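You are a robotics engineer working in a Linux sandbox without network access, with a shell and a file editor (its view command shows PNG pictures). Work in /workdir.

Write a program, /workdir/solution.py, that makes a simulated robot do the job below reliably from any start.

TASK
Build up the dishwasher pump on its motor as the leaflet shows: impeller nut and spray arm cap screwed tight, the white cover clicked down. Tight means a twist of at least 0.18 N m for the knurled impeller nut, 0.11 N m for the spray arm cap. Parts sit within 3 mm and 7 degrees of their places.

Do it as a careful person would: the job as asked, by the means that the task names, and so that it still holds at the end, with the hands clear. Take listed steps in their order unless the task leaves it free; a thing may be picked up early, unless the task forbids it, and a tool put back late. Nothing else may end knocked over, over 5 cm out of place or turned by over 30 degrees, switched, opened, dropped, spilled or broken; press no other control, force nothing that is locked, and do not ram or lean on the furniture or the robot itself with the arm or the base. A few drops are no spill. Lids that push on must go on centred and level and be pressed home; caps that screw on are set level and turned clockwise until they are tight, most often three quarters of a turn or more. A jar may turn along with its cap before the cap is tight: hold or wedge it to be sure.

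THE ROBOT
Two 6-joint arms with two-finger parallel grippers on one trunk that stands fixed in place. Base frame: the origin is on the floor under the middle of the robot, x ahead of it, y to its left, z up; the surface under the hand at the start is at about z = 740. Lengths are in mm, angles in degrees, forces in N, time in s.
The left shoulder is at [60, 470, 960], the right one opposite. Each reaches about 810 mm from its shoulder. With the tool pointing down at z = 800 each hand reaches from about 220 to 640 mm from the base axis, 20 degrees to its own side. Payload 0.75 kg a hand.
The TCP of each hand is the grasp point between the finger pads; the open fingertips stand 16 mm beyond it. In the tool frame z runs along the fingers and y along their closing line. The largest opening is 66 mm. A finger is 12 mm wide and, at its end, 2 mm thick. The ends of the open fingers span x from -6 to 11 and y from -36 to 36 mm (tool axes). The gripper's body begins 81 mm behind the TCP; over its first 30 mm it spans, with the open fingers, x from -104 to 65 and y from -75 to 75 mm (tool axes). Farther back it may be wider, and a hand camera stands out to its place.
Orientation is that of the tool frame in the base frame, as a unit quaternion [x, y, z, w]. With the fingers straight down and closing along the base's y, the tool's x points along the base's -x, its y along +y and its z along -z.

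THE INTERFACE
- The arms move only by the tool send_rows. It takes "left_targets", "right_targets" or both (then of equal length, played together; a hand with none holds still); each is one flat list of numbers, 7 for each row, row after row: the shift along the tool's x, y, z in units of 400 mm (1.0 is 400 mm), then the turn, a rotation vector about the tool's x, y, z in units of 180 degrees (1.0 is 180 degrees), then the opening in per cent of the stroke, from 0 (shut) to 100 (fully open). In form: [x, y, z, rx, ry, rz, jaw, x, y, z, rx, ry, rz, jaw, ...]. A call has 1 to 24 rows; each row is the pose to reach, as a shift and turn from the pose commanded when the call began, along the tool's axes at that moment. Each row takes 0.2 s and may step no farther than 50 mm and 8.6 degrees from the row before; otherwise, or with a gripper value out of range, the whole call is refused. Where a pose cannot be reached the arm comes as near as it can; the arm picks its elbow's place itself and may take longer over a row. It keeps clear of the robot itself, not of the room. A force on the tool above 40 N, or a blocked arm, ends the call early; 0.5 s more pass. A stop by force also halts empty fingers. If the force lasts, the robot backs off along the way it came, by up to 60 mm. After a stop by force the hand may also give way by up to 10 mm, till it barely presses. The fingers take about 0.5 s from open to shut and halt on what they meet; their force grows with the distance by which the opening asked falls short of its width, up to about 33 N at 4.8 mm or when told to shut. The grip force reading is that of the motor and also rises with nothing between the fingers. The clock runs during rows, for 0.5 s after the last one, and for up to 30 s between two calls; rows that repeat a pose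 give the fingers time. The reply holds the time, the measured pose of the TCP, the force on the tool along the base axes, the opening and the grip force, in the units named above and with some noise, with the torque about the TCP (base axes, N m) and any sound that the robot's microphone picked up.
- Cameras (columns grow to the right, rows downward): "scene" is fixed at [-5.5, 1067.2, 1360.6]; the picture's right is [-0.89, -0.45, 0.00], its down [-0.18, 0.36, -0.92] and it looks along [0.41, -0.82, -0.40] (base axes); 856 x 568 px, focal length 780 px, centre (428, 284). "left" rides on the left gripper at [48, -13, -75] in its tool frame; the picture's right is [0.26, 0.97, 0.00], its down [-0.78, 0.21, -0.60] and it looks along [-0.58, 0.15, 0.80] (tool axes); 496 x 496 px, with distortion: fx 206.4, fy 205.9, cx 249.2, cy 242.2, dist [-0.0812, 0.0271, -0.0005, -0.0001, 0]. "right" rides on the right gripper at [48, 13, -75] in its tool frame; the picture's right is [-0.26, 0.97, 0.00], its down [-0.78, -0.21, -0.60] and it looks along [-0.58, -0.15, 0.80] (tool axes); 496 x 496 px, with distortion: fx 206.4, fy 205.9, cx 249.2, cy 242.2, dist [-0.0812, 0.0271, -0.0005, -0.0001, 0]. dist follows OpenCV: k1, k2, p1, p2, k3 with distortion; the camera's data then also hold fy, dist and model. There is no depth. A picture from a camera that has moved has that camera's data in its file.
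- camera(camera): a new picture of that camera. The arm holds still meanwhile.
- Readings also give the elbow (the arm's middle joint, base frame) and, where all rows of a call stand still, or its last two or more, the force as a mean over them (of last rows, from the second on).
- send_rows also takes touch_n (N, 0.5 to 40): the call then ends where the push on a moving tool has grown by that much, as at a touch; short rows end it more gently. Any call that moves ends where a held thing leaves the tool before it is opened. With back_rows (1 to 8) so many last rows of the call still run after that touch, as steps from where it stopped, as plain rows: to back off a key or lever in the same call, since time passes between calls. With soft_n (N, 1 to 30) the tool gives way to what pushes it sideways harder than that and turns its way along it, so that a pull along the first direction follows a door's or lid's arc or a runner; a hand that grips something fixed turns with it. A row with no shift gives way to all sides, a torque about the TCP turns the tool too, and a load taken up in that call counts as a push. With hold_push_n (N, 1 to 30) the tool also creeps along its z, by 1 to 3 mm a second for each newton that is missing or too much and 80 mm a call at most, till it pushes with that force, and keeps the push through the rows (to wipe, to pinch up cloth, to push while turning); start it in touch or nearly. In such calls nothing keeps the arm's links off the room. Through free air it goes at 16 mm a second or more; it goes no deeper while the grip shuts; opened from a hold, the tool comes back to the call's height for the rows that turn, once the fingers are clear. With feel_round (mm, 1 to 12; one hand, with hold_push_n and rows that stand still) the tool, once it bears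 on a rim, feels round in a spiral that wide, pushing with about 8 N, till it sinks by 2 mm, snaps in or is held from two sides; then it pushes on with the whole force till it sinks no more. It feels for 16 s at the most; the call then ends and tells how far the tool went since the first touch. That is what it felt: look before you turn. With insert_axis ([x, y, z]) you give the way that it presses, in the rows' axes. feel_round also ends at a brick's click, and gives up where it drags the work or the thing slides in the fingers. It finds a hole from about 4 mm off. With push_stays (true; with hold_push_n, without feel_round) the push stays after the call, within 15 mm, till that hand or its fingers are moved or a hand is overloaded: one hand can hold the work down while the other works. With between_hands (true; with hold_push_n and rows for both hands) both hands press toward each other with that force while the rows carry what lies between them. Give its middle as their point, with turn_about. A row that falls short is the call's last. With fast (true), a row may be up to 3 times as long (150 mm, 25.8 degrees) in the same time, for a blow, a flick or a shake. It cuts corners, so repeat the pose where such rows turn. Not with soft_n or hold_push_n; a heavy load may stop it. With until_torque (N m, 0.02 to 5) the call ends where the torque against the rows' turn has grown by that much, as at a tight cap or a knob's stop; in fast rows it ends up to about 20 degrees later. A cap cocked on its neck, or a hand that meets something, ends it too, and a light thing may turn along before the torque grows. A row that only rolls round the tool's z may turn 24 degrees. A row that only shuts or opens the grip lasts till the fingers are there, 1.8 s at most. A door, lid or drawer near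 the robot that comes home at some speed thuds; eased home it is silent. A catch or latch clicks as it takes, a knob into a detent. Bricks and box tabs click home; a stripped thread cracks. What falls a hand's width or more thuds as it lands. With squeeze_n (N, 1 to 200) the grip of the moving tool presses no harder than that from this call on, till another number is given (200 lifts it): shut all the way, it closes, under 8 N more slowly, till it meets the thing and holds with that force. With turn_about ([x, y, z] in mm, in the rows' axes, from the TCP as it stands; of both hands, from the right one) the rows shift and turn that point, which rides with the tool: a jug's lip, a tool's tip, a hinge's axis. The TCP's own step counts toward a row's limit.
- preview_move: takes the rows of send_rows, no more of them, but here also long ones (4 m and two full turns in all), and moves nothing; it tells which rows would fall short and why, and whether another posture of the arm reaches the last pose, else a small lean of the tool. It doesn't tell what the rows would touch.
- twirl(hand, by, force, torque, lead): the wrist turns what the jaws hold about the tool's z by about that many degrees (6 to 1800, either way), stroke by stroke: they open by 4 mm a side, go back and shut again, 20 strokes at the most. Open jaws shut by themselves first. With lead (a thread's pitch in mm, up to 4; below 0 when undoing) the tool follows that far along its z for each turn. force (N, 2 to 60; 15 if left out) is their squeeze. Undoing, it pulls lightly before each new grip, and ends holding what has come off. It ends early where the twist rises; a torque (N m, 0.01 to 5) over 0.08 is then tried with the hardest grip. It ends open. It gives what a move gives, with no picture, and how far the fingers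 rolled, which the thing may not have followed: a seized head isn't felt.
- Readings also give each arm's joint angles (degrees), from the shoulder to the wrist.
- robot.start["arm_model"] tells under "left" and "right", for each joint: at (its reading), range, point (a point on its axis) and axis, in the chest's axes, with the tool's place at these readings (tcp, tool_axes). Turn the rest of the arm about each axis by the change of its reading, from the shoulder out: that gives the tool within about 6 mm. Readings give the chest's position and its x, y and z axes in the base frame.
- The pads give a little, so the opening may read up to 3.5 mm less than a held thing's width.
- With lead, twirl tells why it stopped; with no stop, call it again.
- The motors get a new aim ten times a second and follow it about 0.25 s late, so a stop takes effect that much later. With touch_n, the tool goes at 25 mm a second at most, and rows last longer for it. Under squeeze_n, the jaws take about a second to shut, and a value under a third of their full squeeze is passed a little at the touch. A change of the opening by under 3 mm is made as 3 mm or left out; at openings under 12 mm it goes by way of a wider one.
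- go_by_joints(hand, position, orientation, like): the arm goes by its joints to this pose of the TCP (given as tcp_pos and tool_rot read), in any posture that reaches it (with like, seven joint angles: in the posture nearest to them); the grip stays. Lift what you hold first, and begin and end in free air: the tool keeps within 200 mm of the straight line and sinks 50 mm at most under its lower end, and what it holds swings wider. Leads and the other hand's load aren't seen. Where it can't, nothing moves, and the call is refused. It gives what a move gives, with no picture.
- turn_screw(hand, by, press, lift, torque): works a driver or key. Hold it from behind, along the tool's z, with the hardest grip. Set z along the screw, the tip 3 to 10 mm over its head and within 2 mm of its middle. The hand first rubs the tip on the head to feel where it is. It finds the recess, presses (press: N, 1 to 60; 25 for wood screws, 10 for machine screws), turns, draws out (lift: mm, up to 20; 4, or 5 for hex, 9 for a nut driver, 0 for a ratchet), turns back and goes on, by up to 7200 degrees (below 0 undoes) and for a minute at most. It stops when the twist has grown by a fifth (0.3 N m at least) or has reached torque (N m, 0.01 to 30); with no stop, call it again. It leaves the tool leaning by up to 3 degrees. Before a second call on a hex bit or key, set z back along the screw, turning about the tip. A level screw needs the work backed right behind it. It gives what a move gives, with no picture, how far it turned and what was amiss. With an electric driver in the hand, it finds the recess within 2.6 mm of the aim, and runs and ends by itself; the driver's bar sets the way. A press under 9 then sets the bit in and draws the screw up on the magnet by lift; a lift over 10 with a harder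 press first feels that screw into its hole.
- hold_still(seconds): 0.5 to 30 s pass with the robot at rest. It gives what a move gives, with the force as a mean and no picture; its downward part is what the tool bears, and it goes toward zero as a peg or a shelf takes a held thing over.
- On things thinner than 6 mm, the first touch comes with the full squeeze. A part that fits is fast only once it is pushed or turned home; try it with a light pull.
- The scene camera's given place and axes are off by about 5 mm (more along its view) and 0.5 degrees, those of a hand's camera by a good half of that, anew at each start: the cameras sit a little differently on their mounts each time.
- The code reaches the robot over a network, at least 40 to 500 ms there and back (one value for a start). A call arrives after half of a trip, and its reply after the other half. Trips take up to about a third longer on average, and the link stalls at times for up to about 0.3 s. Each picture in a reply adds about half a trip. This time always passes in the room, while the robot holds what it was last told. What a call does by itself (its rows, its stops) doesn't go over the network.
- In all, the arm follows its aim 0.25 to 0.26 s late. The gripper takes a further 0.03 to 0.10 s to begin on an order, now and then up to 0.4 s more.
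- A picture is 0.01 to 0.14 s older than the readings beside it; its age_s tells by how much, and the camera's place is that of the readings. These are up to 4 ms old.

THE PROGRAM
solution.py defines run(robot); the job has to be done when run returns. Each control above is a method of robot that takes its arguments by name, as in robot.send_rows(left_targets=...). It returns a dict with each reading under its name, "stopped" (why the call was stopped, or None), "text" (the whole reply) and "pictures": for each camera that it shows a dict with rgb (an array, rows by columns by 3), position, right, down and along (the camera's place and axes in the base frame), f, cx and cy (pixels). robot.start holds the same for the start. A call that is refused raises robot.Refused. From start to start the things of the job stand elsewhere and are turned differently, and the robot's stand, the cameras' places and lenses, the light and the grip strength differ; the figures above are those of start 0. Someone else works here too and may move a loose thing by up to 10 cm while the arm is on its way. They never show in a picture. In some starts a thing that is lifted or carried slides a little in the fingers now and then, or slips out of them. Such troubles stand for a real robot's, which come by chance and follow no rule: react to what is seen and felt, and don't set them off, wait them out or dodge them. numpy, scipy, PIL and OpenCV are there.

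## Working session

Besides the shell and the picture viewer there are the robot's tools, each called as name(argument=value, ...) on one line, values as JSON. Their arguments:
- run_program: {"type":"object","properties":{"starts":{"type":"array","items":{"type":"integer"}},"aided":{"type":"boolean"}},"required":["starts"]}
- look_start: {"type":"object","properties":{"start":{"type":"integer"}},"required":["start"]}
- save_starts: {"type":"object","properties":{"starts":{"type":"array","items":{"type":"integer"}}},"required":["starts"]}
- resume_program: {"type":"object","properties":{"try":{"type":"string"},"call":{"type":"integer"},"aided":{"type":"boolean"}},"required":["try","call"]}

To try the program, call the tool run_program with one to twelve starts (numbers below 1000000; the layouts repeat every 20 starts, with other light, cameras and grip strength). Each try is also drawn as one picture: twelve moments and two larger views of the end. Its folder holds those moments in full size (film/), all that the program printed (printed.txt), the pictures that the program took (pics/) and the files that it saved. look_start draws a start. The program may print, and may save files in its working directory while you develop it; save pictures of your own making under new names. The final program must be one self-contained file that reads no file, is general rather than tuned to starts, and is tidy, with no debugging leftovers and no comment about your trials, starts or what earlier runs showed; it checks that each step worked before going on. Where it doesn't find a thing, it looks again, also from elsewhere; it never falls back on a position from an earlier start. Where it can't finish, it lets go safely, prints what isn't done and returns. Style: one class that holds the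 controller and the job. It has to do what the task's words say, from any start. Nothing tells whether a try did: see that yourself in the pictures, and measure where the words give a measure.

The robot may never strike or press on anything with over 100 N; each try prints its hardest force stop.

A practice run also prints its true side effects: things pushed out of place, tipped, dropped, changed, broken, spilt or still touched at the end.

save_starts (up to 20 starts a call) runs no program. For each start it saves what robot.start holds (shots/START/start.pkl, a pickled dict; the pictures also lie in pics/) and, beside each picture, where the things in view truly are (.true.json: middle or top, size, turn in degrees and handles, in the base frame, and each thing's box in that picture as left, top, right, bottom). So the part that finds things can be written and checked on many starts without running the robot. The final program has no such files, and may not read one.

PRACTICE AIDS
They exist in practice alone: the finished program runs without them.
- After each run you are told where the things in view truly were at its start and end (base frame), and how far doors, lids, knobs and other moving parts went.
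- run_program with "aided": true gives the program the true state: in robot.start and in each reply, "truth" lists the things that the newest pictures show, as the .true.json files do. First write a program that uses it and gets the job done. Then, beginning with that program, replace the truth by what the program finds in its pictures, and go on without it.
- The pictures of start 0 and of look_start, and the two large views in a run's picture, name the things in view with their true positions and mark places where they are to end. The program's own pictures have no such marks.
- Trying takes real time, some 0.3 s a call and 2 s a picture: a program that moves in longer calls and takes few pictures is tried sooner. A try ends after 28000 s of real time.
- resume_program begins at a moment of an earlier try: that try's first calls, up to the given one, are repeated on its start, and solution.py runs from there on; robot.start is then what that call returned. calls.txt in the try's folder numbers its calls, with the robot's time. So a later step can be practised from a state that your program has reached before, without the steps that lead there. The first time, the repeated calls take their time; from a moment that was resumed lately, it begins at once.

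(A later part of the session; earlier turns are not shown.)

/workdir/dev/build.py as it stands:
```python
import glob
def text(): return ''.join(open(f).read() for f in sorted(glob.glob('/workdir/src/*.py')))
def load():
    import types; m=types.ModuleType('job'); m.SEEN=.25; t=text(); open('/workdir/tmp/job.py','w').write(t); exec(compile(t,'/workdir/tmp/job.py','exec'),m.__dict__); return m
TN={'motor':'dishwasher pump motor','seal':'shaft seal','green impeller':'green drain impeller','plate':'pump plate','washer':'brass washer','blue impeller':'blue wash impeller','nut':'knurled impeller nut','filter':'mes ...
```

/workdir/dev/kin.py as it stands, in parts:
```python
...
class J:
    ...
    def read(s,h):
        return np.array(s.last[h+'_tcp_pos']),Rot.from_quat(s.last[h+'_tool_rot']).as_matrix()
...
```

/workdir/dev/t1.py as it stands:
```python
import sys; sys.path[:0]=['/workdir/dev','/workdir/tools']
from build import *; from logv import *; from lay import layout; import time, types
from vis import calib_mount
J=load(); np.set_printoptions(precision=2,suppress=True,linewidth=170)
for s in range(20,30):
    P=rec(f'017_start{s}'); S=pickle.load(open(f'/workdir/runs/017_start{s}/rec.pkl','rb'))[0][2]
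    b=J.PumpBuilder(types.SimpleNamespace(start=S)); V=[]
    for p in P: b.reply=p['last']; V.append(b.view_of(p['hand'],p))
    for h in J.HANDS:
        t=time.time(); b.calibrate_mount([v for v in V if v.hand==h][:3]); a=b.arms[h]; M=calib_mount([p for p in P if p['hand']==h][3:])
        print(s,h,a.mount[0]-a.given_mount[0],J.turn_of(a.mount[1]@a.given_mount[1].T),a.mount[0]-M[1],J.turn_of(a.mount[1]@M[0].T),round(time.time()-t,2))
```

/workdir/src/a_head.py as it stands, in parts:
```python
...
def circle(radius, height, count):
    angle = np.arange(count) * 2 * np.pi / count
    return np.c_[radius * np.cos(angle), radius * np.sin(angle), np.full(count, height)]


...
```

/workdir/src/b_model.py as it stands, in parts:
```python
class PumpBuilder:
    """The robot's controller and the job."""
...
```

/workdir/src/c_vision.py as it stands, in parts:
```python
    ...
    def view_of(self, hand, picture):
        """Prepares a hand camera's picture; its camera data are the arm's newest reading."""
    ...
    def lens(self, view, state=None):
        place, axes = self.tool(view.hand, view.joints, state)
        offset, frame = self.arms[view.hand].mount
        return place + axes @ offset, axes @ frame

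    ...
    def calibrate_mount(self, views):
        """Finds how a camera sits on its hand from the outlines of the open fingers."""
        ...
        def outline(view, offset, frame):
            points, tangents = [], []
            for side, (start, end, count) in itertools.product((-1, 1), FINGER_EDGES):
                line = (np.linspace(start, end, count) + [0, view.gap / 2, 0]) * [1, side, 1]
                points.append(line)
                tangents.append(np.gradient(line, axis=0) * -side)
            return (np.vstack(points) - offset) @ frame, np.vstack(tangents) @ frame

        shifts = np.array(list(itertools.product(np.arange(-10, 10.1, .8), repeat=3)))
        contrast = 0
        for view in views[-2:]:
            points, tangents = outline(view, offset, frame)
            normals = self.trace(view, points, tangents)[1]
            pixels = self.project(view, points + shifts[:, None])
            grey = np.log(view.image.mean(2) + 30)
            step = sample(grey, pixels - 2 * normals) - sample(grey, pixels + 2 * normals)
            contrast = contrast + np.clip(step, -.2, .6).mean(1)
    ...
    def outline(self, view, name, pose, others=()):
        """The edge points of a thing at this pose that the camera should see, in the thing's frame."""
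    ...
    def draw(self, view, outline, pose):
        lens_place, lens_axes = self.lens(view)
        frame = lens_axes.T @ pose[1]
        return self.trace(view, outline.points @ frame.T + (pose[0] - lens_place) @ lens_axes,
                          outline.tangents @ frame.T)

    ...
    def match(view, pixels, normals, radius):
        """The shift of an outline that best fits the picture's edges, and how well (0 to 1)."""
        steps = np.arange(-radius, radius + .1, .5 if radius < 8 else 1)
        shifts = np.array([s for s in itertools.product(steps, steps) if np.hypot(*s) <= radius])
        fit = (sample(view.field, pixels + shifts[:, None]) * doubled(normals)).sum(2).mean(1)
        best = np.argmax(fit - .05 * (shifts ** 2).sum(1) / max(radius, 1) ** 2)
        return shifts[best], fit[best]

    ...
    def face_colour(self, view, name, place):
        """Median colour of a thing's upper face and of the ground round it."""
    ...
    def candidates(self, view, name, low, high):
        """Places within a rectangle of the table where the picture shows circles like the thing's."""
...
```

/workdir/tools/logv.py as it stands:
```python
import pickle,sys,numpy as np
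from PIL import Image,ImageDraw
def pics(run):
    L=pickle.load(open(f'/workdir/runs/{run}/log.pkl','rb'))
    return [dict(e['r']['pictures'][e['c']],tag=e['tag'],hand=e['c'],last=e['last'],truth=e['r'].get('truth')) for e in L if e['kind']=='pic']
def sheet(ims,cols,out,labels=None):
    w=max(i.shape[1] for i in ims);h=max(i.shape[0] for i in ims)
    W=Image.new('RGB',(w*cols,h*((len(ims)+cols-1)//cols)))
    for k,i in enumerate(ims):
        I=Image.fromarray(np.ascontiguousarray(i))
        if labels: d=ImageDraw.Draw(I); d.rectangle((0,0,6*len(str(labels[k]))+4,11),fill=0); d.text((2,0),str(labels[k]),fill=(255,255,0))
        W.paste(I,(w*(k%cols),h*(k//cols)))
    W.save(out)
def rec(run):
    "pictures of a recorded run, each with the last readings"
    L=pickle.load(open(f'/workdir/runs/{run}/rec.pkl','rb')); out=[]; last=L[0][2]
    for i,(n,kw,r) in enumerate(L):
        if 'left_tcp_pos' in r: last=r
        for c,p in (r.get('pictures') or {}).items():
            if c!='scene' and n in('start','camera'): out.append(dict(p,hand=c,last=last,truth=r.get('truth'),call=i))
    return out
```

```bash
cd /workdir; cat dev/fit.py | head -60; cat dev/cam.py dev/kin.py dev/lay.py
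```

```text
import numpy as np, cv2
from cam import *
from scipy.spatial.transform import Rotation as Rot
from scipy.optimize import least_squares
def hidden(X,eye,tubes,eps=0.25):
    d=eye-X; hid=np.zeros(len(X),bool)
    dz=np.where(np.abs(d[:,2])<1e-6,1e-6,d[:,2]); a=(d[:,:2]**2).sum(1)+1e-12; b=(X[:,:2]*d[:,:2]).sum(1); c=(X[:,:2]**2).sum(1)
    for ri,ro,z0,z1 in tubes:
        t0=(z0+eps-X[:,2])/dz; t1=(z1-eps-X[:,2])/dz
        lo=np.clip(np.minimum(t0,t1),0,1); hi=np.clip(np.maximum(t0,t1),0,1)
        tm=np.clip(-b/a,lo,hi); f=lambda t:np.sqrt(np.maximum(a*t*t+2*b*t+c,0))
        hid|=(hi>lo)&(f(tm)<ro-eps)&(np.maximum(f(lo),f(hi))>(ri+eps if ri>0 else -1))
    return hid
def samples(circles,limbs,tubes,eye,f=206,step=2.5):
    "returns points, tangents, ids, params(theta or z-fraction)"
    X=[];T=[];I=[];A=[]
    for k,(r,z) in enumerate(circles):
        n=int(np.clip(2*np.pi*r*f/np.linalg.norm(eye-[0,0,z])/step,16,200)); a=np.arange(n)*2*np.pi/n
        X.append(np.c_[r*np.cos(a),r*np.sin(a),np.full(n,z)]); T.append(np.c_[-np.sin(a),np.cos(a),0*a]); I+= [k]*n; A.append(a)
    D=np.hypot(eye[0],eye[1]); a0=np.arctan2(eye[1],eye[0])
    for k,(r,z0,z1) in enumerate(limbs):
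        if D<r*1.2: continue
        L=(z1-z0)*f*D/np.linalg.norm(eye-[0,0,(z0+z1)/2])**2; n=int(L/step)
        if n<1: continue
        z=z0+(z1-z0)*(np.arange(n)+.5)/n
        for s in(-1,1):
            a=a0+s*np.arccos(r/D); X.append(np.c_[np.full(n,r*np.cos(a)),np.full(n,r*np.sin(a)),z]); T.append(np.tile([0,0,1.],(n,1))); I+=[len(circles)+k]*n; A.append(np.full(n,a))
    X=np.vstack(X);T=np.vstack(T);I=np.array(I);A=np.concatenate(A)
    v=~hidden(X,eye,tubes)
    return X[v],T[v],I[v],A[v]
def prep(p,s=0.7):
    if 'img' not in p: p['img']=cv2.GaussianBlur(np.log(p['rgb'].astype(np.float32)+40),(0,0),s)
    return p['img']
def normals(p,Xc,Tc):
    uv=proj_c(p,Xc); t=proj_c(p,Xc+Tc*.1)-uv; t/=np.linalg.norm(t,axis=1,keepdims=True)+1e-12
    return uv,np.c_[t[:,1],-t[:,0]]
def profile(p,uv,n,w):
    s=np.arange(-w-1,w+1.01,.5); t=np.c_[-n[:,1],n[:,0]]; out=0
    for o in(-1,0,1):
        g=(uv[:,None]+s[None,:,None]*n[:,None]+o*t[:,None]).astype(np.float32)
        out=out+cv2.remap(prep(p),g[...,0],g[...,1],cv2.INTER_CUBIC,borderMode=cv2.BORDER_REPLICATE)
    d=(out[:,2:]-out[:,:-2])/3
    return s[1:-1],np.sqrt((d*d).mean(-1))
def measure(p,uv,n,w,thr=0.008):
    s,g=profile(p,uv,n,w)
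    pk=np.zeros_like(g); pk[:,1:-1]=np.where((g[:,1:-1]>=g[:,:-2])&(g[:,1:-1]>g[:,2:]),g[:,1:-1],0)
    k=np.clip(np.argmax(np.sqrt(pk)*np.exp(-.5*(s/(w*.7))**2),1),1,len(s)-2); i=np.arange(len(k))
    a,b,c=g[i,k-1],g[i,k],g[i,k+1]; o=s[k]+.5*np.clip(.5*(a-c)/(a-2*b+c-1e-9),-1,1)
    ok=(pk[i,k]>thr)&(uv>3).all(1)&(uv<492).all(1)
    return o,np.where(ok,np.minimum(b/0.04,1),0)
def draw(p,uv,scale,img,col=(255,0,0),org=(0,0)):
    for u in uv: cv2.circle(img,(int(((u[0]-org[0]+.5)*scale-.5)*16),int(((u[1]-org[1]+.5)*scale-.5)*16)),14,col,-1,cv2.LINE_AA,4)
def crop(p,uv,size=400,extra=None):
    lo=uv.min(0);hi=uv.max(0);c=(lo+hi)/2;s=max(hi-lo)/2*1.1+5; k=size/(2*s); org=c-s
    M=np.array([[1/k,0,org[0]-.5+.5/k],[0,1/k,org[1]-.5+.5/k]])
    im=cv2.warpAffine(p['rgb'],M,(size,size),flags=cv2.INTER_CUBIC|cv2.WARP_INVERSE_MAP)
    im=((im/255.)**.7*255).astype(np.uint8)
    draw(p,uv,k,im,(255,0,255),org)
    if extra is not None: draw(p,extra,k,im,(0,255,0),org)
    return im[::-1,::-1]
import numpy as np, cv2
def cam_of(p):
    return np.array([p['right'],p['down'],p['along']],float).T, np.array(p['position'],float)
def proj_c(p,X):
    x=X[...,0]/X[...,2]; y=X[...,1]/X[...,2]
    if 'dist' in p:
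        k1,k2,p1,p2,_=p['dist']; r2=x*x+y*y; g=1+k1*r2+k2*r2*r2
        x,y=x*g+2*p1*x*y+p2*(r2+2*x*x), y*g+p1*(r2+2*y*y)+2*p2*x*y
    return np.stack([p['f']*x+p['cx'],p.get('fy',p['f'])*y+p['cy']],-1)
def proj(p,X,cam=None):
    R,t=cam or cam_of(p); return proj_c(p,(np.asarray(X,float)-t)@R)
def unproj(p,uv):
    K=np.array([[p['f'],0,p['cx']],[0,p.get('fy',p['f']),p['cy']],[0,0,1]])
    uv=np.asarray(uv,float)
    n=cv2.undistortPointsIter(uv.reshape(-1,1,2),K,np.array(p.get('dist',np.zeros(5)),float),None,None,(3,40,1e-9)).reshape(-1,2)
    return np.c_[n,np.ones(len(n))].reshape(uv.shape[:-1]+(3,))
import numpy as np, pickle
from scipy.spatial.transform import Rotation as Rot
np.set_printoptions(precision=2,suppress=True,linewidth=170)
def rz(a):
    a=np.radians(a);c,s=np.cos(a),np.sin(a);return np.array([[c,-s,0],[s,c,0],[0,0,1]])
def ry(a):
    a=np.radians(a);c,s=np.cos(a),np.sin(a);return np.array([[c,0,s],[0,1,0],[-s,0,c]])
def rx(a):
    a=np.radians(a);c,s=np.cos(a),np.sin(a);return np.array([[1,0,0],[0,c,-s],[0,s,c]])
SH={'left':np.array([60,470,960.]),'right':np.array([60,-470,960.])}
SG={'left':-1,'right':1}
UP=np.array([59.5,0,300.]); L2=300.; L3=199.75
def fk(h,q):
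    "q: 6 angles, all about +z/+y (sign-normalised)"
    R=rz(q[0])@ry(q[1]); p=SH[h]+R@UP
    R=R@ry(q[2]); p=p+R[:,2]*L2
    R=R@rz(q[3])@ry(q[4])@rz(q[5]); return p+R[:,2]*L3,R
def ik(h,p,R):
    w=np.array(p)-R[:,2]*L3-SH[h]
    az=np.degrees(np.arctan2(w[1],w[0])); r=np.hypot(w[0],w[1]); d=np.hypot(r,w[2])
    L1=np.linalg.norm(UP); a0=np.degrees(np.arctan2(UP[0],UP[2]))
    c=np.clip((d*d-L1*L1-L2*L2)/(2*L1*L2),-1,1); b=np.arccos(c)
    up=np.degrees(np.arctan2(r,w[2])-np.arctan2(L2*np.sin(b),L1+L2*c))
    q2=up-a0; q3=np.degrees(b)+a0
    M=(rz(az)@ry(q2+q3)).T@R
    q5=np.degrees(np.arccos(np.clip(M[2,2],-1,1)))
    q4=np.degrees(np.arctan2(M[1,2],M[0,2])); q6=np.degrees(np.arctan2(M[2,1],-M[2,0]))
    return np.array([az,q2,q3,q4,q5,q6])
def qread(h,r):
    a=np.array(r[h+'_joint angles']); s=SG[h]
    return np.array([s*a[0],a[1],a[3],s*a[4],a[5],s*a[6]])
def pose(h,p,lean=0,roll=0):
    v=np.array(p[:2])-SH[h][:2]; az=np.degrees(np.arctan2(v[1],v[0]))
    return np.array(p,float),rz(az)@ry(180-lean)@rz(roll)
def wristd(h,p,R): return np.linalg.norm(np.array(p)-R[:,2]*L3-SH[h])
class J:
    def __init__(s,robot):
        s.r=robot; s.last=robot.start; s.log=[]
        s.cmd={h:s.read(h) for h in('left','right')}
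        s.jaw={'left':100,'right':100}; s.verbose=True
    def read(s,h):
        return np.array(s.last[h+'_tcp_pos']),Rot.from_quat(s.last[h+'_tool_rot']).as_matrix()
    def q(s,h): return ik(h,*s.read(h))
    def rows(s,h,p,R,step=30,hold=0):
        p0,R0=s.cmd[h]
        d=R0.T@(np.array(p)-p0); w=Rot.from_matrix(R0.T@R).as_rotvec(degrees=True)
        n=max(1,int(np.ceil(max(np.linalg.norm(d)/step,np.linalg.norm(w)/8))))
        rows=[]
        for i in range(1,n+1+hold): k=min(i,n);rows+=list(d*k/n/400)+list(w*k/n/180)+[s.jaw[h]]
        return rows
    def move(s,h,p,R,jaw=None,step=30,hold=0,**kw):
        if jaw is not None: s.jaw[h]=jaw
        if wristd(h,p,R)>595: print('FAR',wristd(h,p,R))
        s.last=s.r.send_rows(**{h+'_targets':s.rows(h,p,R,step,hold)},**kw)
        s.cmd[h]=(np.array(p,float),R)
        q,Q=s.read(h)
        s.log.append(dict(kind='move',h=h,cmd=s.cmd[h],r=s.last))
        if s.verbose: print(h,'cmd',np.round(p,1),'err',q-p,'dq',s.q(h)-ik(h,p,R),'F',s.last[h+'_contact_force'],s.last[h+'_wrist_torque'],s.last['stopped'])
        return s.last
    def go(s,h,p,lean=0,roll=0,**kw): return s.move(h,*pose(h,p,lean,roll),**kw)
    def pic(s,c,tag=''):
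        r=s.r.camera(camera=c); s.log.append(dict(kind='pic',c=c,tag=tag,r=r,last=s.last)); return r
    def save(s): pickle.dump(s.log,open('log.pkl','wb'))
    def truth(s,name):
        return [np.array(t['centre']) for t in s.last.get('truth',[]) if name in t['name']]
def settle(j,h,p,R,tol=1.0,n=4,**kw):
    qd=ik(h,p,R); v=j.verbose; j.verbose=False
    dq=qd-j.q(h)
    lag=np.where(dq>0,[.15,.55,.3,.2,.1,.2],[-.15,-1.7,-.15,-.2,-.1,-.2])*(np.abs(dq)>.3)
    j.move(h,*fk(h,qd+lag),**kw)
    for i in range(n):
        if np.linalg.norm(j.read(h)[0]-p)<tol: break
        e=qd-j.q(h); qc=ik(h,*j.cmd[h])
        j.move(h,*fk(h,qc+np.clip(e,-1.5,1.5)*[1,1,1,.5,.5,.5]))
    j.verbose=v
    if v: print(h,'settle',p,'err',j.read(h)[0]-p)
def go2(j,h,p,lean=0,roll=0,**kw):
    while wristd(h,*pose(h,p,lean,roll))>585 and lean<60: lean+=2
    settle(j,h,*pose(h,p,lean,roll),**kw)
def radial(h,p):
    v=np.array(p[:2])-SH[h][:2]; return np.r_[v/np.linalg.norm(v),0]
import json,glob,numpy as np
def layout(s):
    seen={}
    for f in glob.glob(f'/workdir/shots/{s}/pics/*.true.json'):
        d=json.load(open(f))
        for t in (d if isinstance(d,list) else d.get('things',d)): seen[(t['name'],tuple(t['centre']))]=t
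    return list(seen.values())
```

```bash
cd /workdir; export OMP_NUM_THREADS=1 OPENBLAS_NUM_THREADS=1; sed -i 's/np.gradient(line, axis=0) \* -side/np.gradient(line, axis=0) * side/' src/c_vision.py; python dev/t1.py
```

```text
20 left [-4.21  2.63  2.76] [-0.21 -0.61  0.01] [-0.01 -0.12  0.14] [-0.05 -0.03 -0.03] 0.56
20 right [-0.55 -2.07 -1.72] [ 0.07 -0.16 -0.26] [-0.06  0.17  0.02] [0.05 0.03 0.06] 0.39
21 left [ 4.93 -1.55 -7.61] [-0.21 -0.09 -0.08] [-0.06 -0.05 -0.11] [-0.02  0.07 -0.  ] 0.4
21 right [0.15 2.74 2.74] [-0.44 -0.16 -0.15] [ 0.01 -0.1   0.44] [-0.06 -0.05 -0.04] 0.4
22 left [ 2.43  0.13 -3.59] [-0.27 -0.24 -0.05] [-0.03 -0.03  0.05] [-0.02  0.01 -0.02] 0.49
22 right [-3.41  1.06  6.97] [-0.15 -0.36 -0.19] [-0.11  0.18  0.33] [ 0.06 -0.    0.07] 0.41
23 left [-0.92 -0.3   1.75] [ 0.18 -0.08 -0.07] [-0.04  0.02  0.03] [ 0.03  0.02 -0.01] 0.41
23 right [ 0.16  0.5  -2.21] [-0.18 -0.05 -0.16] [-0.14  0.04  0.23] [0.01 0.04 0.03] 0.42
24 left [ 0.89 -1.68 -2.64] [ 0.12  0.09 -0.02] [-0.12 -0.21  0.07] [-0.07  0.07 -0.07] 0.53
24 right [ 4.66  1.41 -7.24] [-0.46 -0.12 -0.19] [-0.05 -0.15  0.12] [-0.07  0.01 -0.04] 0.45
25 left [ 0.35 -0.69  1.26] [-0.07 -0.08 -0.02] [-0.02  0.08  0.  ] [0.04 0.01 0.03] 0.43
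25 right [ 0.42  0.87 -4.77] [ 0.15 -0.25  0.06] [-0.04  0.1   0.03] [0.02 0.01 0.04] 0.43
26 left [ 0.81  1.02 -3.1 ] [-0.26 -0.23  0.08] [-0.01 -0.19  0.19] [-0.08 -0.03 -0.05] 0.46
26 right [-0.16  0.13 -3.75] [ 0.5  -0.22 -0.2 ] [-0.1   0.09  0.18] [0.03 0.03 0.04] 0.43
27 left [-3.12  0.59 -1.44] [ 0.11 -0.41 -0.19] [ 0.05 -0.02  0.11] [-0.   -0.05 -0.  ] 0.45
27 right [ 1.99  3.83 -3.92] [-0.03 -0.12 -0.22] [-0.15  0.03  0.03] [0.01 0.09 0.01] 0.49
28 left [ 4.47 -3.96 -8.37] [-0.03 -0.34  0.11] [ 0.18 -0.04  0.35] [-0.01 -0.19 -0.03] 0.56
28 right [-3.84  1.59  1.06] [-0.31 -0.5  -0.14] [-0.11  0.25  0.13] [0.08 0.02 0.11] 0.45
29 left [ 2.45 -0.14 -3.37] [-0.12 -0.07 -0.04] [-0.08  0.13 -0.13] [0.04 0.07 0.05] 0.43
29 right [-1.18 -0.31  2.05] [ 0.1  -0.36 -0.03] [-0.02  0.14  0.09] [ 0.04 -0.02  0.06] 0.52
```

```bash
cd /workdir; export OMP_NUM_THREADS=1; cat > /tmp/v.py <<'E'
import sys; sys.path[:0]=['/workdir/dev','/workdir/tools']
from logv import *
P=rec('017_start21'); sheet([p['rgb'][::-1,::-1] for p in P],4,'/workdir/tmp/s.png',[(p['hand'],np.round(p['last'][p['hand']+'_tcp_pos'])) for p in P])
print(P[2]['truth'][0]); print(P[2].keys())
E
python /tmp/v.py
```

```text
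{'name': 'dishwasher pump motor', 'centre': [593.0, 70.0, 801.0], 'size': [140.0, 140.0, 123.0], 'yaw': -84.0, 'tilt': 0, 'foot_top_z': [740.0, 863.0]}
dict_keys(['position', 'right', 'down', 'along', 'f', 'cx', 'cy', 'fy', 'dist', 'model', 'age_s', 'rgb', 'hand', 'last', 'truth', 'call'])
```

View /workdir/tmp/s.png

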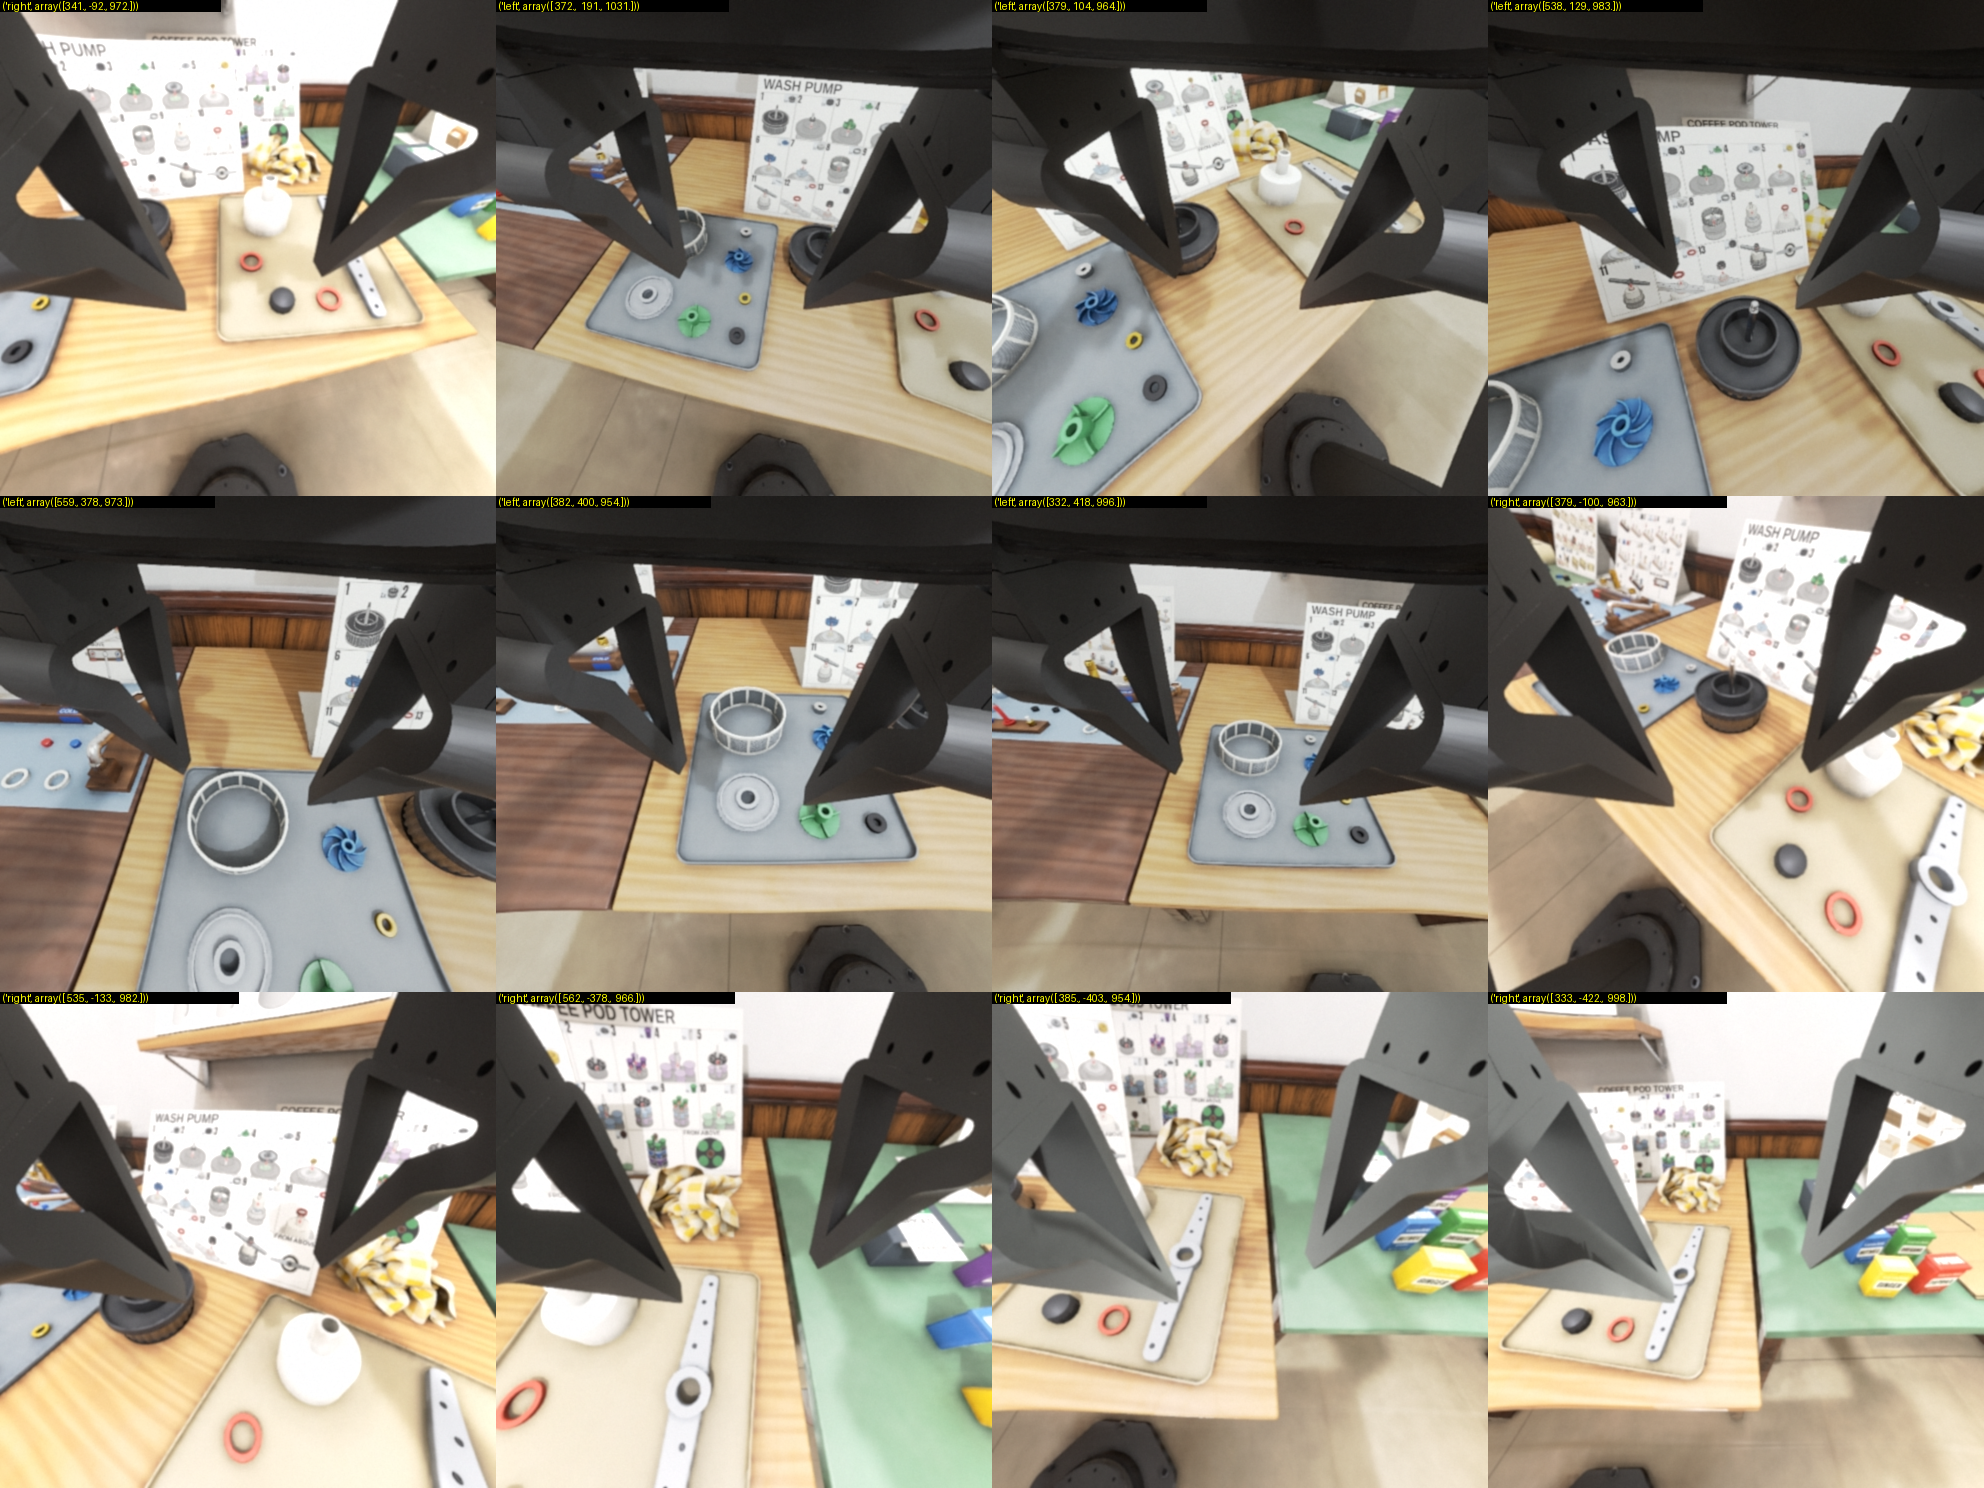

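```bash
cd /workdir; export OMP_NUM_THREADS=1 OPENBLAS_NUM_THREADS=1
python - <<'E'
import re
s=open('src/c_vision.py').read()
s=s.replace("shifts = np.array(list(itertools.product(np.arange(-10, 10.1, .8), repeat=3)))","shifts = np.array(list(itertools.product(*(np.arange(-n, n + .1, .8) for n in (10, 8, 14)))))")
open('src/c_vision.py','w').write(s)
E
cat > dev/common.py <<'E'
import sys; sys.path[:0]=['/workdir/dev','/workdir/tools']
from build import *; from logv import *; import time, types, cv2
J=load(); np.set_printoptions(precision=2,suppress=True,linewidth=170)
def survey(s):
    P=rec(f'017_start{s}'); S=pickle.load(open(f'/workdir/runs/017_start{s}/rec.pkl','rb'))[0][2]
    b=J.PumpBuilder(types.SimpleNamespace(start=S)); V=[]; T={}
    for p in P:
        b.reply=p['last']; V.append(b.view_of(p['hand'],p))
        for t in p['truth'] or []: T[(t['name'],tuple(t['centre']))]=t
    for h in J.HANDS: b.calibrate_mount([v for v in V if v.hand==h][:3])
    G={n:[np.r_[t['centre'][:2],t['foot_top_z'][0],t['yaw']] for t in T.values() if t['name']==TN[n]] for n in TN}
    return b,V,G
def overlay(b,v,names,scale=2,poses=None):
    im=cv2.resize(np.clip(v.image,0,255).astype(np.uint8),None,fx=scale,fy=scale,interpolation=cv2.INTER_CUBIC)
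    for n in names:
        pose=b.pose(n) if poses is None else poses[n]; o=b.outline(v,n,pose,b.support)
        if len(o.points):
            for u in b.draw(v,o,pose)[0]: cv2.circle(im,tuple((((u+.5)*scale-.5)*16).astype(int)),12,(255,0,255),-1,cv2.LINE_AA,4)
    return im
E
cat > dev/t2.py <<'E'
from common import *
out=[]
for s in range(20,30):
    b,V,G=survey(s); t0=time.time()
    for n in TN:
        if n=='upper ring': continue
        k=list(TN).index(n); lo,hi=((250,-200),(720,200)) if k==0 else ((200,-50),(780,560)) if k<8 else ((200,-600),(780,50))
        for i,v in enumerate(V):
            if k and (v.hand=='left')!=(k<8): continue
            for rank,p in enumerate(b.candidates(v,n,lo,hi)[:10]):
                o=b.outline(v,n,(p,np.eye(3)))
                if len(o.points)<12: continue
                px,nr,_=b.draw(v,o,(p,np.eye(3))); sh,fit=b.match(v,px,nr,2)
                d=min(np.linalg.norm(g[:2]-p[:2]) for g in G[n])
                out.append(dict(s=s,n=n,v=i,rank=rank,p=p,fit=fit,d=d,share=o.share,N=len(px),col=b.face_colour(v,n,p),dist=np.linalg.norm(p-b.lens(v)[0])))
    print(s,time.time()-t0)
pickle.dump(out,open('/workdir/tmp/cand.pkl','wb'))
for n in TN:
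    if n=='upper ring': continue
    print(n)
    for s in range(20,30):
        C=[c for c in out if c['n']==n and c['s']==s and c['share']>.7]
        tr=[max([c['fit'] for c in C if c['v']==v and c['d']<38],default=0) for v in range(12)]
        fa=sorted([c['fit'] for c in C if c['d']>=38])[::-1][:3]
        print('  ',s,np.array(sorted(tr)[::-1][:4]),np.array(fa))
E
python dev/t2.py > tmp/o.txt; head -10 tmp/o.txt; tail -n +11 tmp/o.txt | paste - - - - - - - - - - - | sed 's/\t  */ /g; s/0\././g' | cut -c1-600
```

```text
20 8.718884229660034
21 8.752496480941772
22 8.765604734420776
23 8.636825799942017
24 8.734079599380493
25 8.584933280944824
26 8.628045320510864
27 8.544085264205933
28 8.760364532470703
29 8.70157790184021
motor 20 [.59 .37 .16 .  ] [.24 .24 .23] 21 [.58 .47 .   .  ] [.27 .25 .22] 22 [.51 .5  .44 .21] [.24 .24 .18] 23 [.53 .49 .36 .31] [.24 .24 .21] 24 [.61 .47 .   .  ] [.25 .23 .23] 25 [.6  .57 .5  .48] [.25 .24 .21] 26 [.53 .49 .28 .22] [.24 .23 .22] 27 [.66 .48 .47 .47] [.26 .26 .26] 28 [.52 .51 .49 .49] [.26 .24 .2 ] 29 [.72 .53 .46 .24] [.24 .21 .2 ]
seal 20 [.61 .55 .   .  ] [.56 .48 .46] 21 [.67 .65 .65 .57] [.57 .55 .5 ] 22 [.59 .56 .54 .  ] [.61 .56 .54] 23 [.62 .58 .56 .  ] [.63 .54 .52] 24 [.6  .56 .53 .53] [.61 .6  .57] 25 [.75 .61 .58 .41] [.48 .46 .46] 26 [.58 .54 .52 .  ] [.61 .6  .51] 27 [.73 .71 .56 .55] [.56 .54 .5 ] 28 [.63 .6  .59 .53] [.6  .58 .58] 29 [.62 .48 .   .  ] [.58 .57 .57]
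green impeller 20 [.61 .53 .22 .  ] [.51 .47 .36] 21 [.53 .48 .42 .  ] [.52 .41 .41] 22 [.59 .57 .57 .  ] [.51 .44 .36] 23 [.58 .44 .43 .  ] [.55 .54 .45] 24 [.61 .52 .49 .  ] [.51 .47 .45] 25 [.61 .57 .44 .42] [.51 .41 .41] 26 [.56 .43 .43 .  ] [.54 .44 .41] 27 [.61 .52 .48 .  ] [.47 .46 .44] 28 [.53 .48 .47 .45] [.5  .47 .42] 29 [.56 .49 .   .  ] [.46 .4  .38]
plate 20 [.52 .37 .   .  ] [.32 .32 .29] 21 [.71 .63 .57 .5 ] [.41 .38 .35] 22 [.61 .56 .5  .  ] [.34 .33 .33] 23 [.75 .69 .49 .  ] [.39 .39 .38] 24 [.64 .63 .58 .  ] [.35 .35 .34] 25 [.65 .64 .54 .  ] [.33 .32 .31] 26 [.7  .62 .55 .  ] [.33 .32 .31] 27 [.74 .67 .67 .  ] [.4  .35 .34] 28 [.68 .55 .44 .  ] [.4  .37 .36] 29 [.54 .47 .43 .  ] [.42 .33 .32]
washer 20 [.68 .68 .63 .  ] [.56 .54 .48] 21 [.74 .72 .69 .  ] [.63 .5  .46] 22 [.71 .66 .63 .62] [.59 .48 .48] 23 [.74 .74 .72 .69] [.63 .59 .55] 24 [.75 .66 .66 .  ] [.6  .52 .51] 25 [.68 .67 .   .  ] [.62 .58 .55] 26 [.73 .73 .67 .66] [.66 .61 .6 ] 27 [.73 .71 .69 .68] [.63 .57 .52] 28 [.77 .69 .61 .61] [.69 .56 .54] 29 [.73 .68 .   .  ] [.67 .53 .51]
blue impeller 20 [.61 .45 .38 .  ] [.55 .38 .37] 21 [.69 .56 .47 .44] [.51 .45 .4 ] 22 [.64 .54 .5  .  ] [.63 .44 .42] 23 [.65 .62 .5  .  ] [.6  .42 .41] 24 [.64 .59 .48 .44] [.5  .47 .44] 25 [.67 .57 .49 .44] [.53 .52 .35] 26 [.63 .56 .39 .  ] [.62 .45 .39] 27 [.62 .6  .52 .  ] [.56 .42 .4 ] 28 [.58 .57 .52 .  ] [.51 .47 .42] 29 [.53 .5  .5  .  ] [.56 .52 .4 ]
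nut 20 [.68 .   .   .  ] [.51 .47 .46] 21 [.72 .61 .57 .56] [.64 .61 .56] 22 [.73 .64 .63 .63] [.55 .53 .51] 23 [.69 .67 .64 .62] [.5  .48 .47] 24 [.72 .71 .64 .59] [.54 .52 .49] 25 [.72 .56 .   .  ] [.55 .5  .46] 26 [.7  .64 .61 .61] [.53 .53 .48] 27 [.73 .71 .69 .61] [.54 .47 .47] 28 [.72 .68 .67 .62] [.67 .62 .62] 29 [.74 .24 .   .  ] [.58 .55 .49]
filter 20 [.57 .51 .51 .  ] [.46 .45 .39] 21 [.67 .54 .54 .  ] [.5  .39 .32] 22 [.63 .62 .39 .33] [.44 .35 .34] 23 [.66 .59 .55 .49] [.42 .38 .35] 24 [.59 .57 .55 .  ] [.5  .31 .27] 25 [.6  .53 .   .  ] [.44 .3  .27] 26 [.71 .52 .5  .49] [.47 .41 .32] 27 [.66 .61 .56 .  ] [.55 .5  .45] 28 [.73 .54 .45 .  ] [.57 .5  .41] 29 [.4  .29 .28 .  ] [.44 .41 .31]
cover 20 [.54 .53 .53 .51] [.47 .39 .38] 21 [.54 .51 .   .  ] [.51 .48 .37] 22 [.58 .57 .41 .27] [.47 .43 .4 ] 23 [.62 .62 .58 .56] [.6  .42 .38] 24 [.65 .52 .   .  ] [.45 .39 .38] 25 [.47 .46 .45 .45] [.35 .34 .32] 26 [.7  .55 .24 .19] [.52 .33 .33] 27 [.57 .53 .51 .5 ] [.52 .46 .44] 28 [.58 .54 .43 .16] [.45 .45 .38] 29 [.52 .52 .49 .37] [.42 .35 .34]
lower ring 20 [.7  .7  .7  .68] [.66 .5  .42] 21 [.71 .66 .64 .59] [.72 .65 .39] 22 [.78 .76 .7  .69] [.62 .52 .49] 23 [.74 .7  .62 .59] [.53 .52 .45] 24 [.75 .73 .71 .61] [.65 .6  .46] 25 [.67 .65 .65 .6 ] [.56 .55 .54] 26 [.73 .69 .69 .69] [.48 .42 .4 ] 27 [.73 .68 .67 .62] [.65 .58 .47] 28 [.71 .68 .64 .57] [.67 .57 .49] 29 [.7  .68 .6  .56] [.59 .52 .51]
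spray arm 20 [.69 .66 .63 .  ] [.54 .48 .47] 21 [.67 .61 .54 .37] [.57 .56 .51] 22 [.66 .65 .65 .  ] [.58 .54 .49] 23 [.6  .6  .55 .  ] [.56 .44 .4 ] 24 [.67 .64 .62 .  ] [.59 .53 .48] 25 [.62 .61 .58 .  ] [.56 .48 .47] 26 [.64 .61 .57 .  ] [.63 .57 .52] 27 [.6  .55 .53 .38] [.62 .54 .53] 28 [.57 .54 .   .  ] [.55 .52 .49] 29 [.68 .64 .49 .  ] [.6  .52 .45]
cap 20 [.62 .54 .47 .45] [.67 .56 .55] 21 [.59 .56 .   .  ] [.66 .65 .5 ] 22 [.53 .5  .5  .  ] [.66 .65 .63] 23 [.57 .53 .45 .44] [.62 .61 .52] 24 [.62 .6  .56 .  ] [.62 .61 .57] 25 [.6  .53 .53 .  ] [.58 .57 .56] 26 [.6  .56 .56 .  ] [.64 .62 .57] 27 [.63 .61 .52 .5 ] [.67 .6  .54] 28 [.62 .57 .5  .  ] [.66 .64 .62] 29 [.6  .55 .55 .  ] [.59 .58 .5 ]
```

```bash
cd /workdir; cat > /tmp/v.py <<'E'
import pickle,numpy as np
np.set_printoptions(precision=2,suppress=True,linewidth=200)
out=pickle.load(open('/workdir/tmp/cand.pkl','rb'))
for n in dict.fromkeys(c['n'] for c in out):
    print(n,end=' ')
    for s in range(20,30):
        c=max([c for c in out if c['n']==n and c['s']==s and c['d']<30 and c['share']>.7],key=lambda c:c['fit'])
        print(','.join(str(int(x)) for x in c['col'][0])+'/'+','.join(str(int(x)) for x in c['col'][1]),end='  ')
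    print()
E
python /tmp/v.py
```

```text
motor 62,62,62/189,151,101  81,83,86/160,133,111  69,71,74/191,156,111  65,66,66/181,137,92  76,76,75/196,154,105  76,75,81/208,165,121  78,76,75/213,156,112  82,84,85/111,115,89  87,91,99/221,199,154  70,69,69/134,95,69  
seal 61,61,62/123,128,130  85,86,90/162,170,175  85,89,91/160,172,175  71,72,71/142,149,150  63,63,63/136,144,143  64,61,60/128,128,126  75,71,69/150,147,143  65,66,67/132,141,143  84,80,82/167,165,168  84,80,76/164,163,158  
green impeller 85,139,94/121,127,129  112,175,129/156,164,168  158,219,179/190,201,204  113,177,124/158,166,166  110,177,120/159,167,167  98,156,103/140,141,139  112,161,110/161,157,153  98,163,112/145,155,158  133,183,140/180,177,179  111,165,110/163,162,157  
plate 170,173,176/131,138,139  200,204,207/173,179,183  225,231,233/186,197,200  197,203,204/147,155,155  204,208,208/159,166,147  196,192,190/151,148,146  205,199,196/156,153,149  181,188,192/141,148,136  213,204,204/183,176,175  Traceback (most recent call last):
  File "/tmp/v.py", line 7, in <module>
    c=max([c for c in out if c['n']==n and c['s']==s and c['d']<30 and c['share']>.7],key=lambda c:c['fit'])
ValueError: max() iterable argument is empty
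```

```bash
cd /workdir; sed -i "s/c\['d'\]<30/c['d']<40/" /tmp/v.py; python /tmp/v.py | tail -n +4
```

```text
plate 165,169,172/116,121,124  200,204,207/173,179,183  225,231,233/186,197,200  197,203,204/147,155,155  204,208,208/159,166,147  196,192,190/151,148,146  205,199,196/156,153,149  181,188,192/141,148,136  213,204,204/183,176,175  194,192,190/158,158,153  
washer 177,158,76/105,108,109  201,185,91/168,177,182  201,188,107/163,174,178  239,219,106/154,162,162  184,155,65/139,146,146  218,192,93/146,147,145  214,189,101/160,157,154  211,201,136/138,148,151  210,180,84/176,174,176  207,189,108/165,165,161  
blue impeller 57,87,129/123,128,131  62,106,158/149,158,163  64,113,167/152,164,169  67,114,168/152,161,162  72,113,160/163,172,171  65,95,133/136,137,135  66,102,145/154,152,149  48,90,137/120,129,132  69,116,168/166,167,170  58,97,137/154,154,150  
nut 170,168,165/113,118,120  188,190,189/139,148,154  201,204,201/107,115,117  240,241,239/139,145,146  200,197,191/114,118,116  189,181,173/124,124,123  223,215,209/143,139,136  230,235,236/139,148,150  215,203,199/164,163,167  207,203,197/155,153,149  
filter 211,210,205/144,136,137  218,220,218/157,165,169  211,213,211/123,133,135  228,228,221/106,112,112  202,186,167/140,146,145  215,207,198/146,142,139  227,216,206/137,126,105  223,226,223/145,137,117  238,226,221/170,166,169  142,139,133/136,116,110  
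cover 206,204,198/180,169,139  254,254,254/245,234,211  235,237,237/199,193,165  210,210,203/175,164,127  223,224,215/190,183,150  248,244,254/198,182,155  254,254,247/230,216,172  230,229,225/202,192,160  221,228,234/188,184,165  225,225,224/192,180,147  
lower ring 222,132,109/210,200,169  253,167,147/252,241,219  213,124,104/205,199,173  180,94,75/168,158,126  211,123,101/196,190,161  239,142,131/220,208,191  254,138,113/237,224,183  211,120,101/197,188,160  230,137,124/216,214,199  207,116,93/194,183,149  
spray arm 189,192,193/180,164,136  244,244,247/235,225,204  206,212,219/194,186,157  164,167,166/159,155,124  192,196,193/190,184,153  211,210,226/203,190,174  242,244,243/230,214,171  223,226,228/211,201,165  223,233,247/214,215,193  165,164,163/144,129,104  
cap 92,91,90/198,189,157  113,111,115/238,227,203  90,91,89/208,201,176  72,73,72/174,164,128  77,79,77/179,172,140  94,92,99/210,198,178  107,105,103/234,220,178  88,89,89/203,194,163  103,107,116/216,214,198  95,91,90/207,197,164  
```

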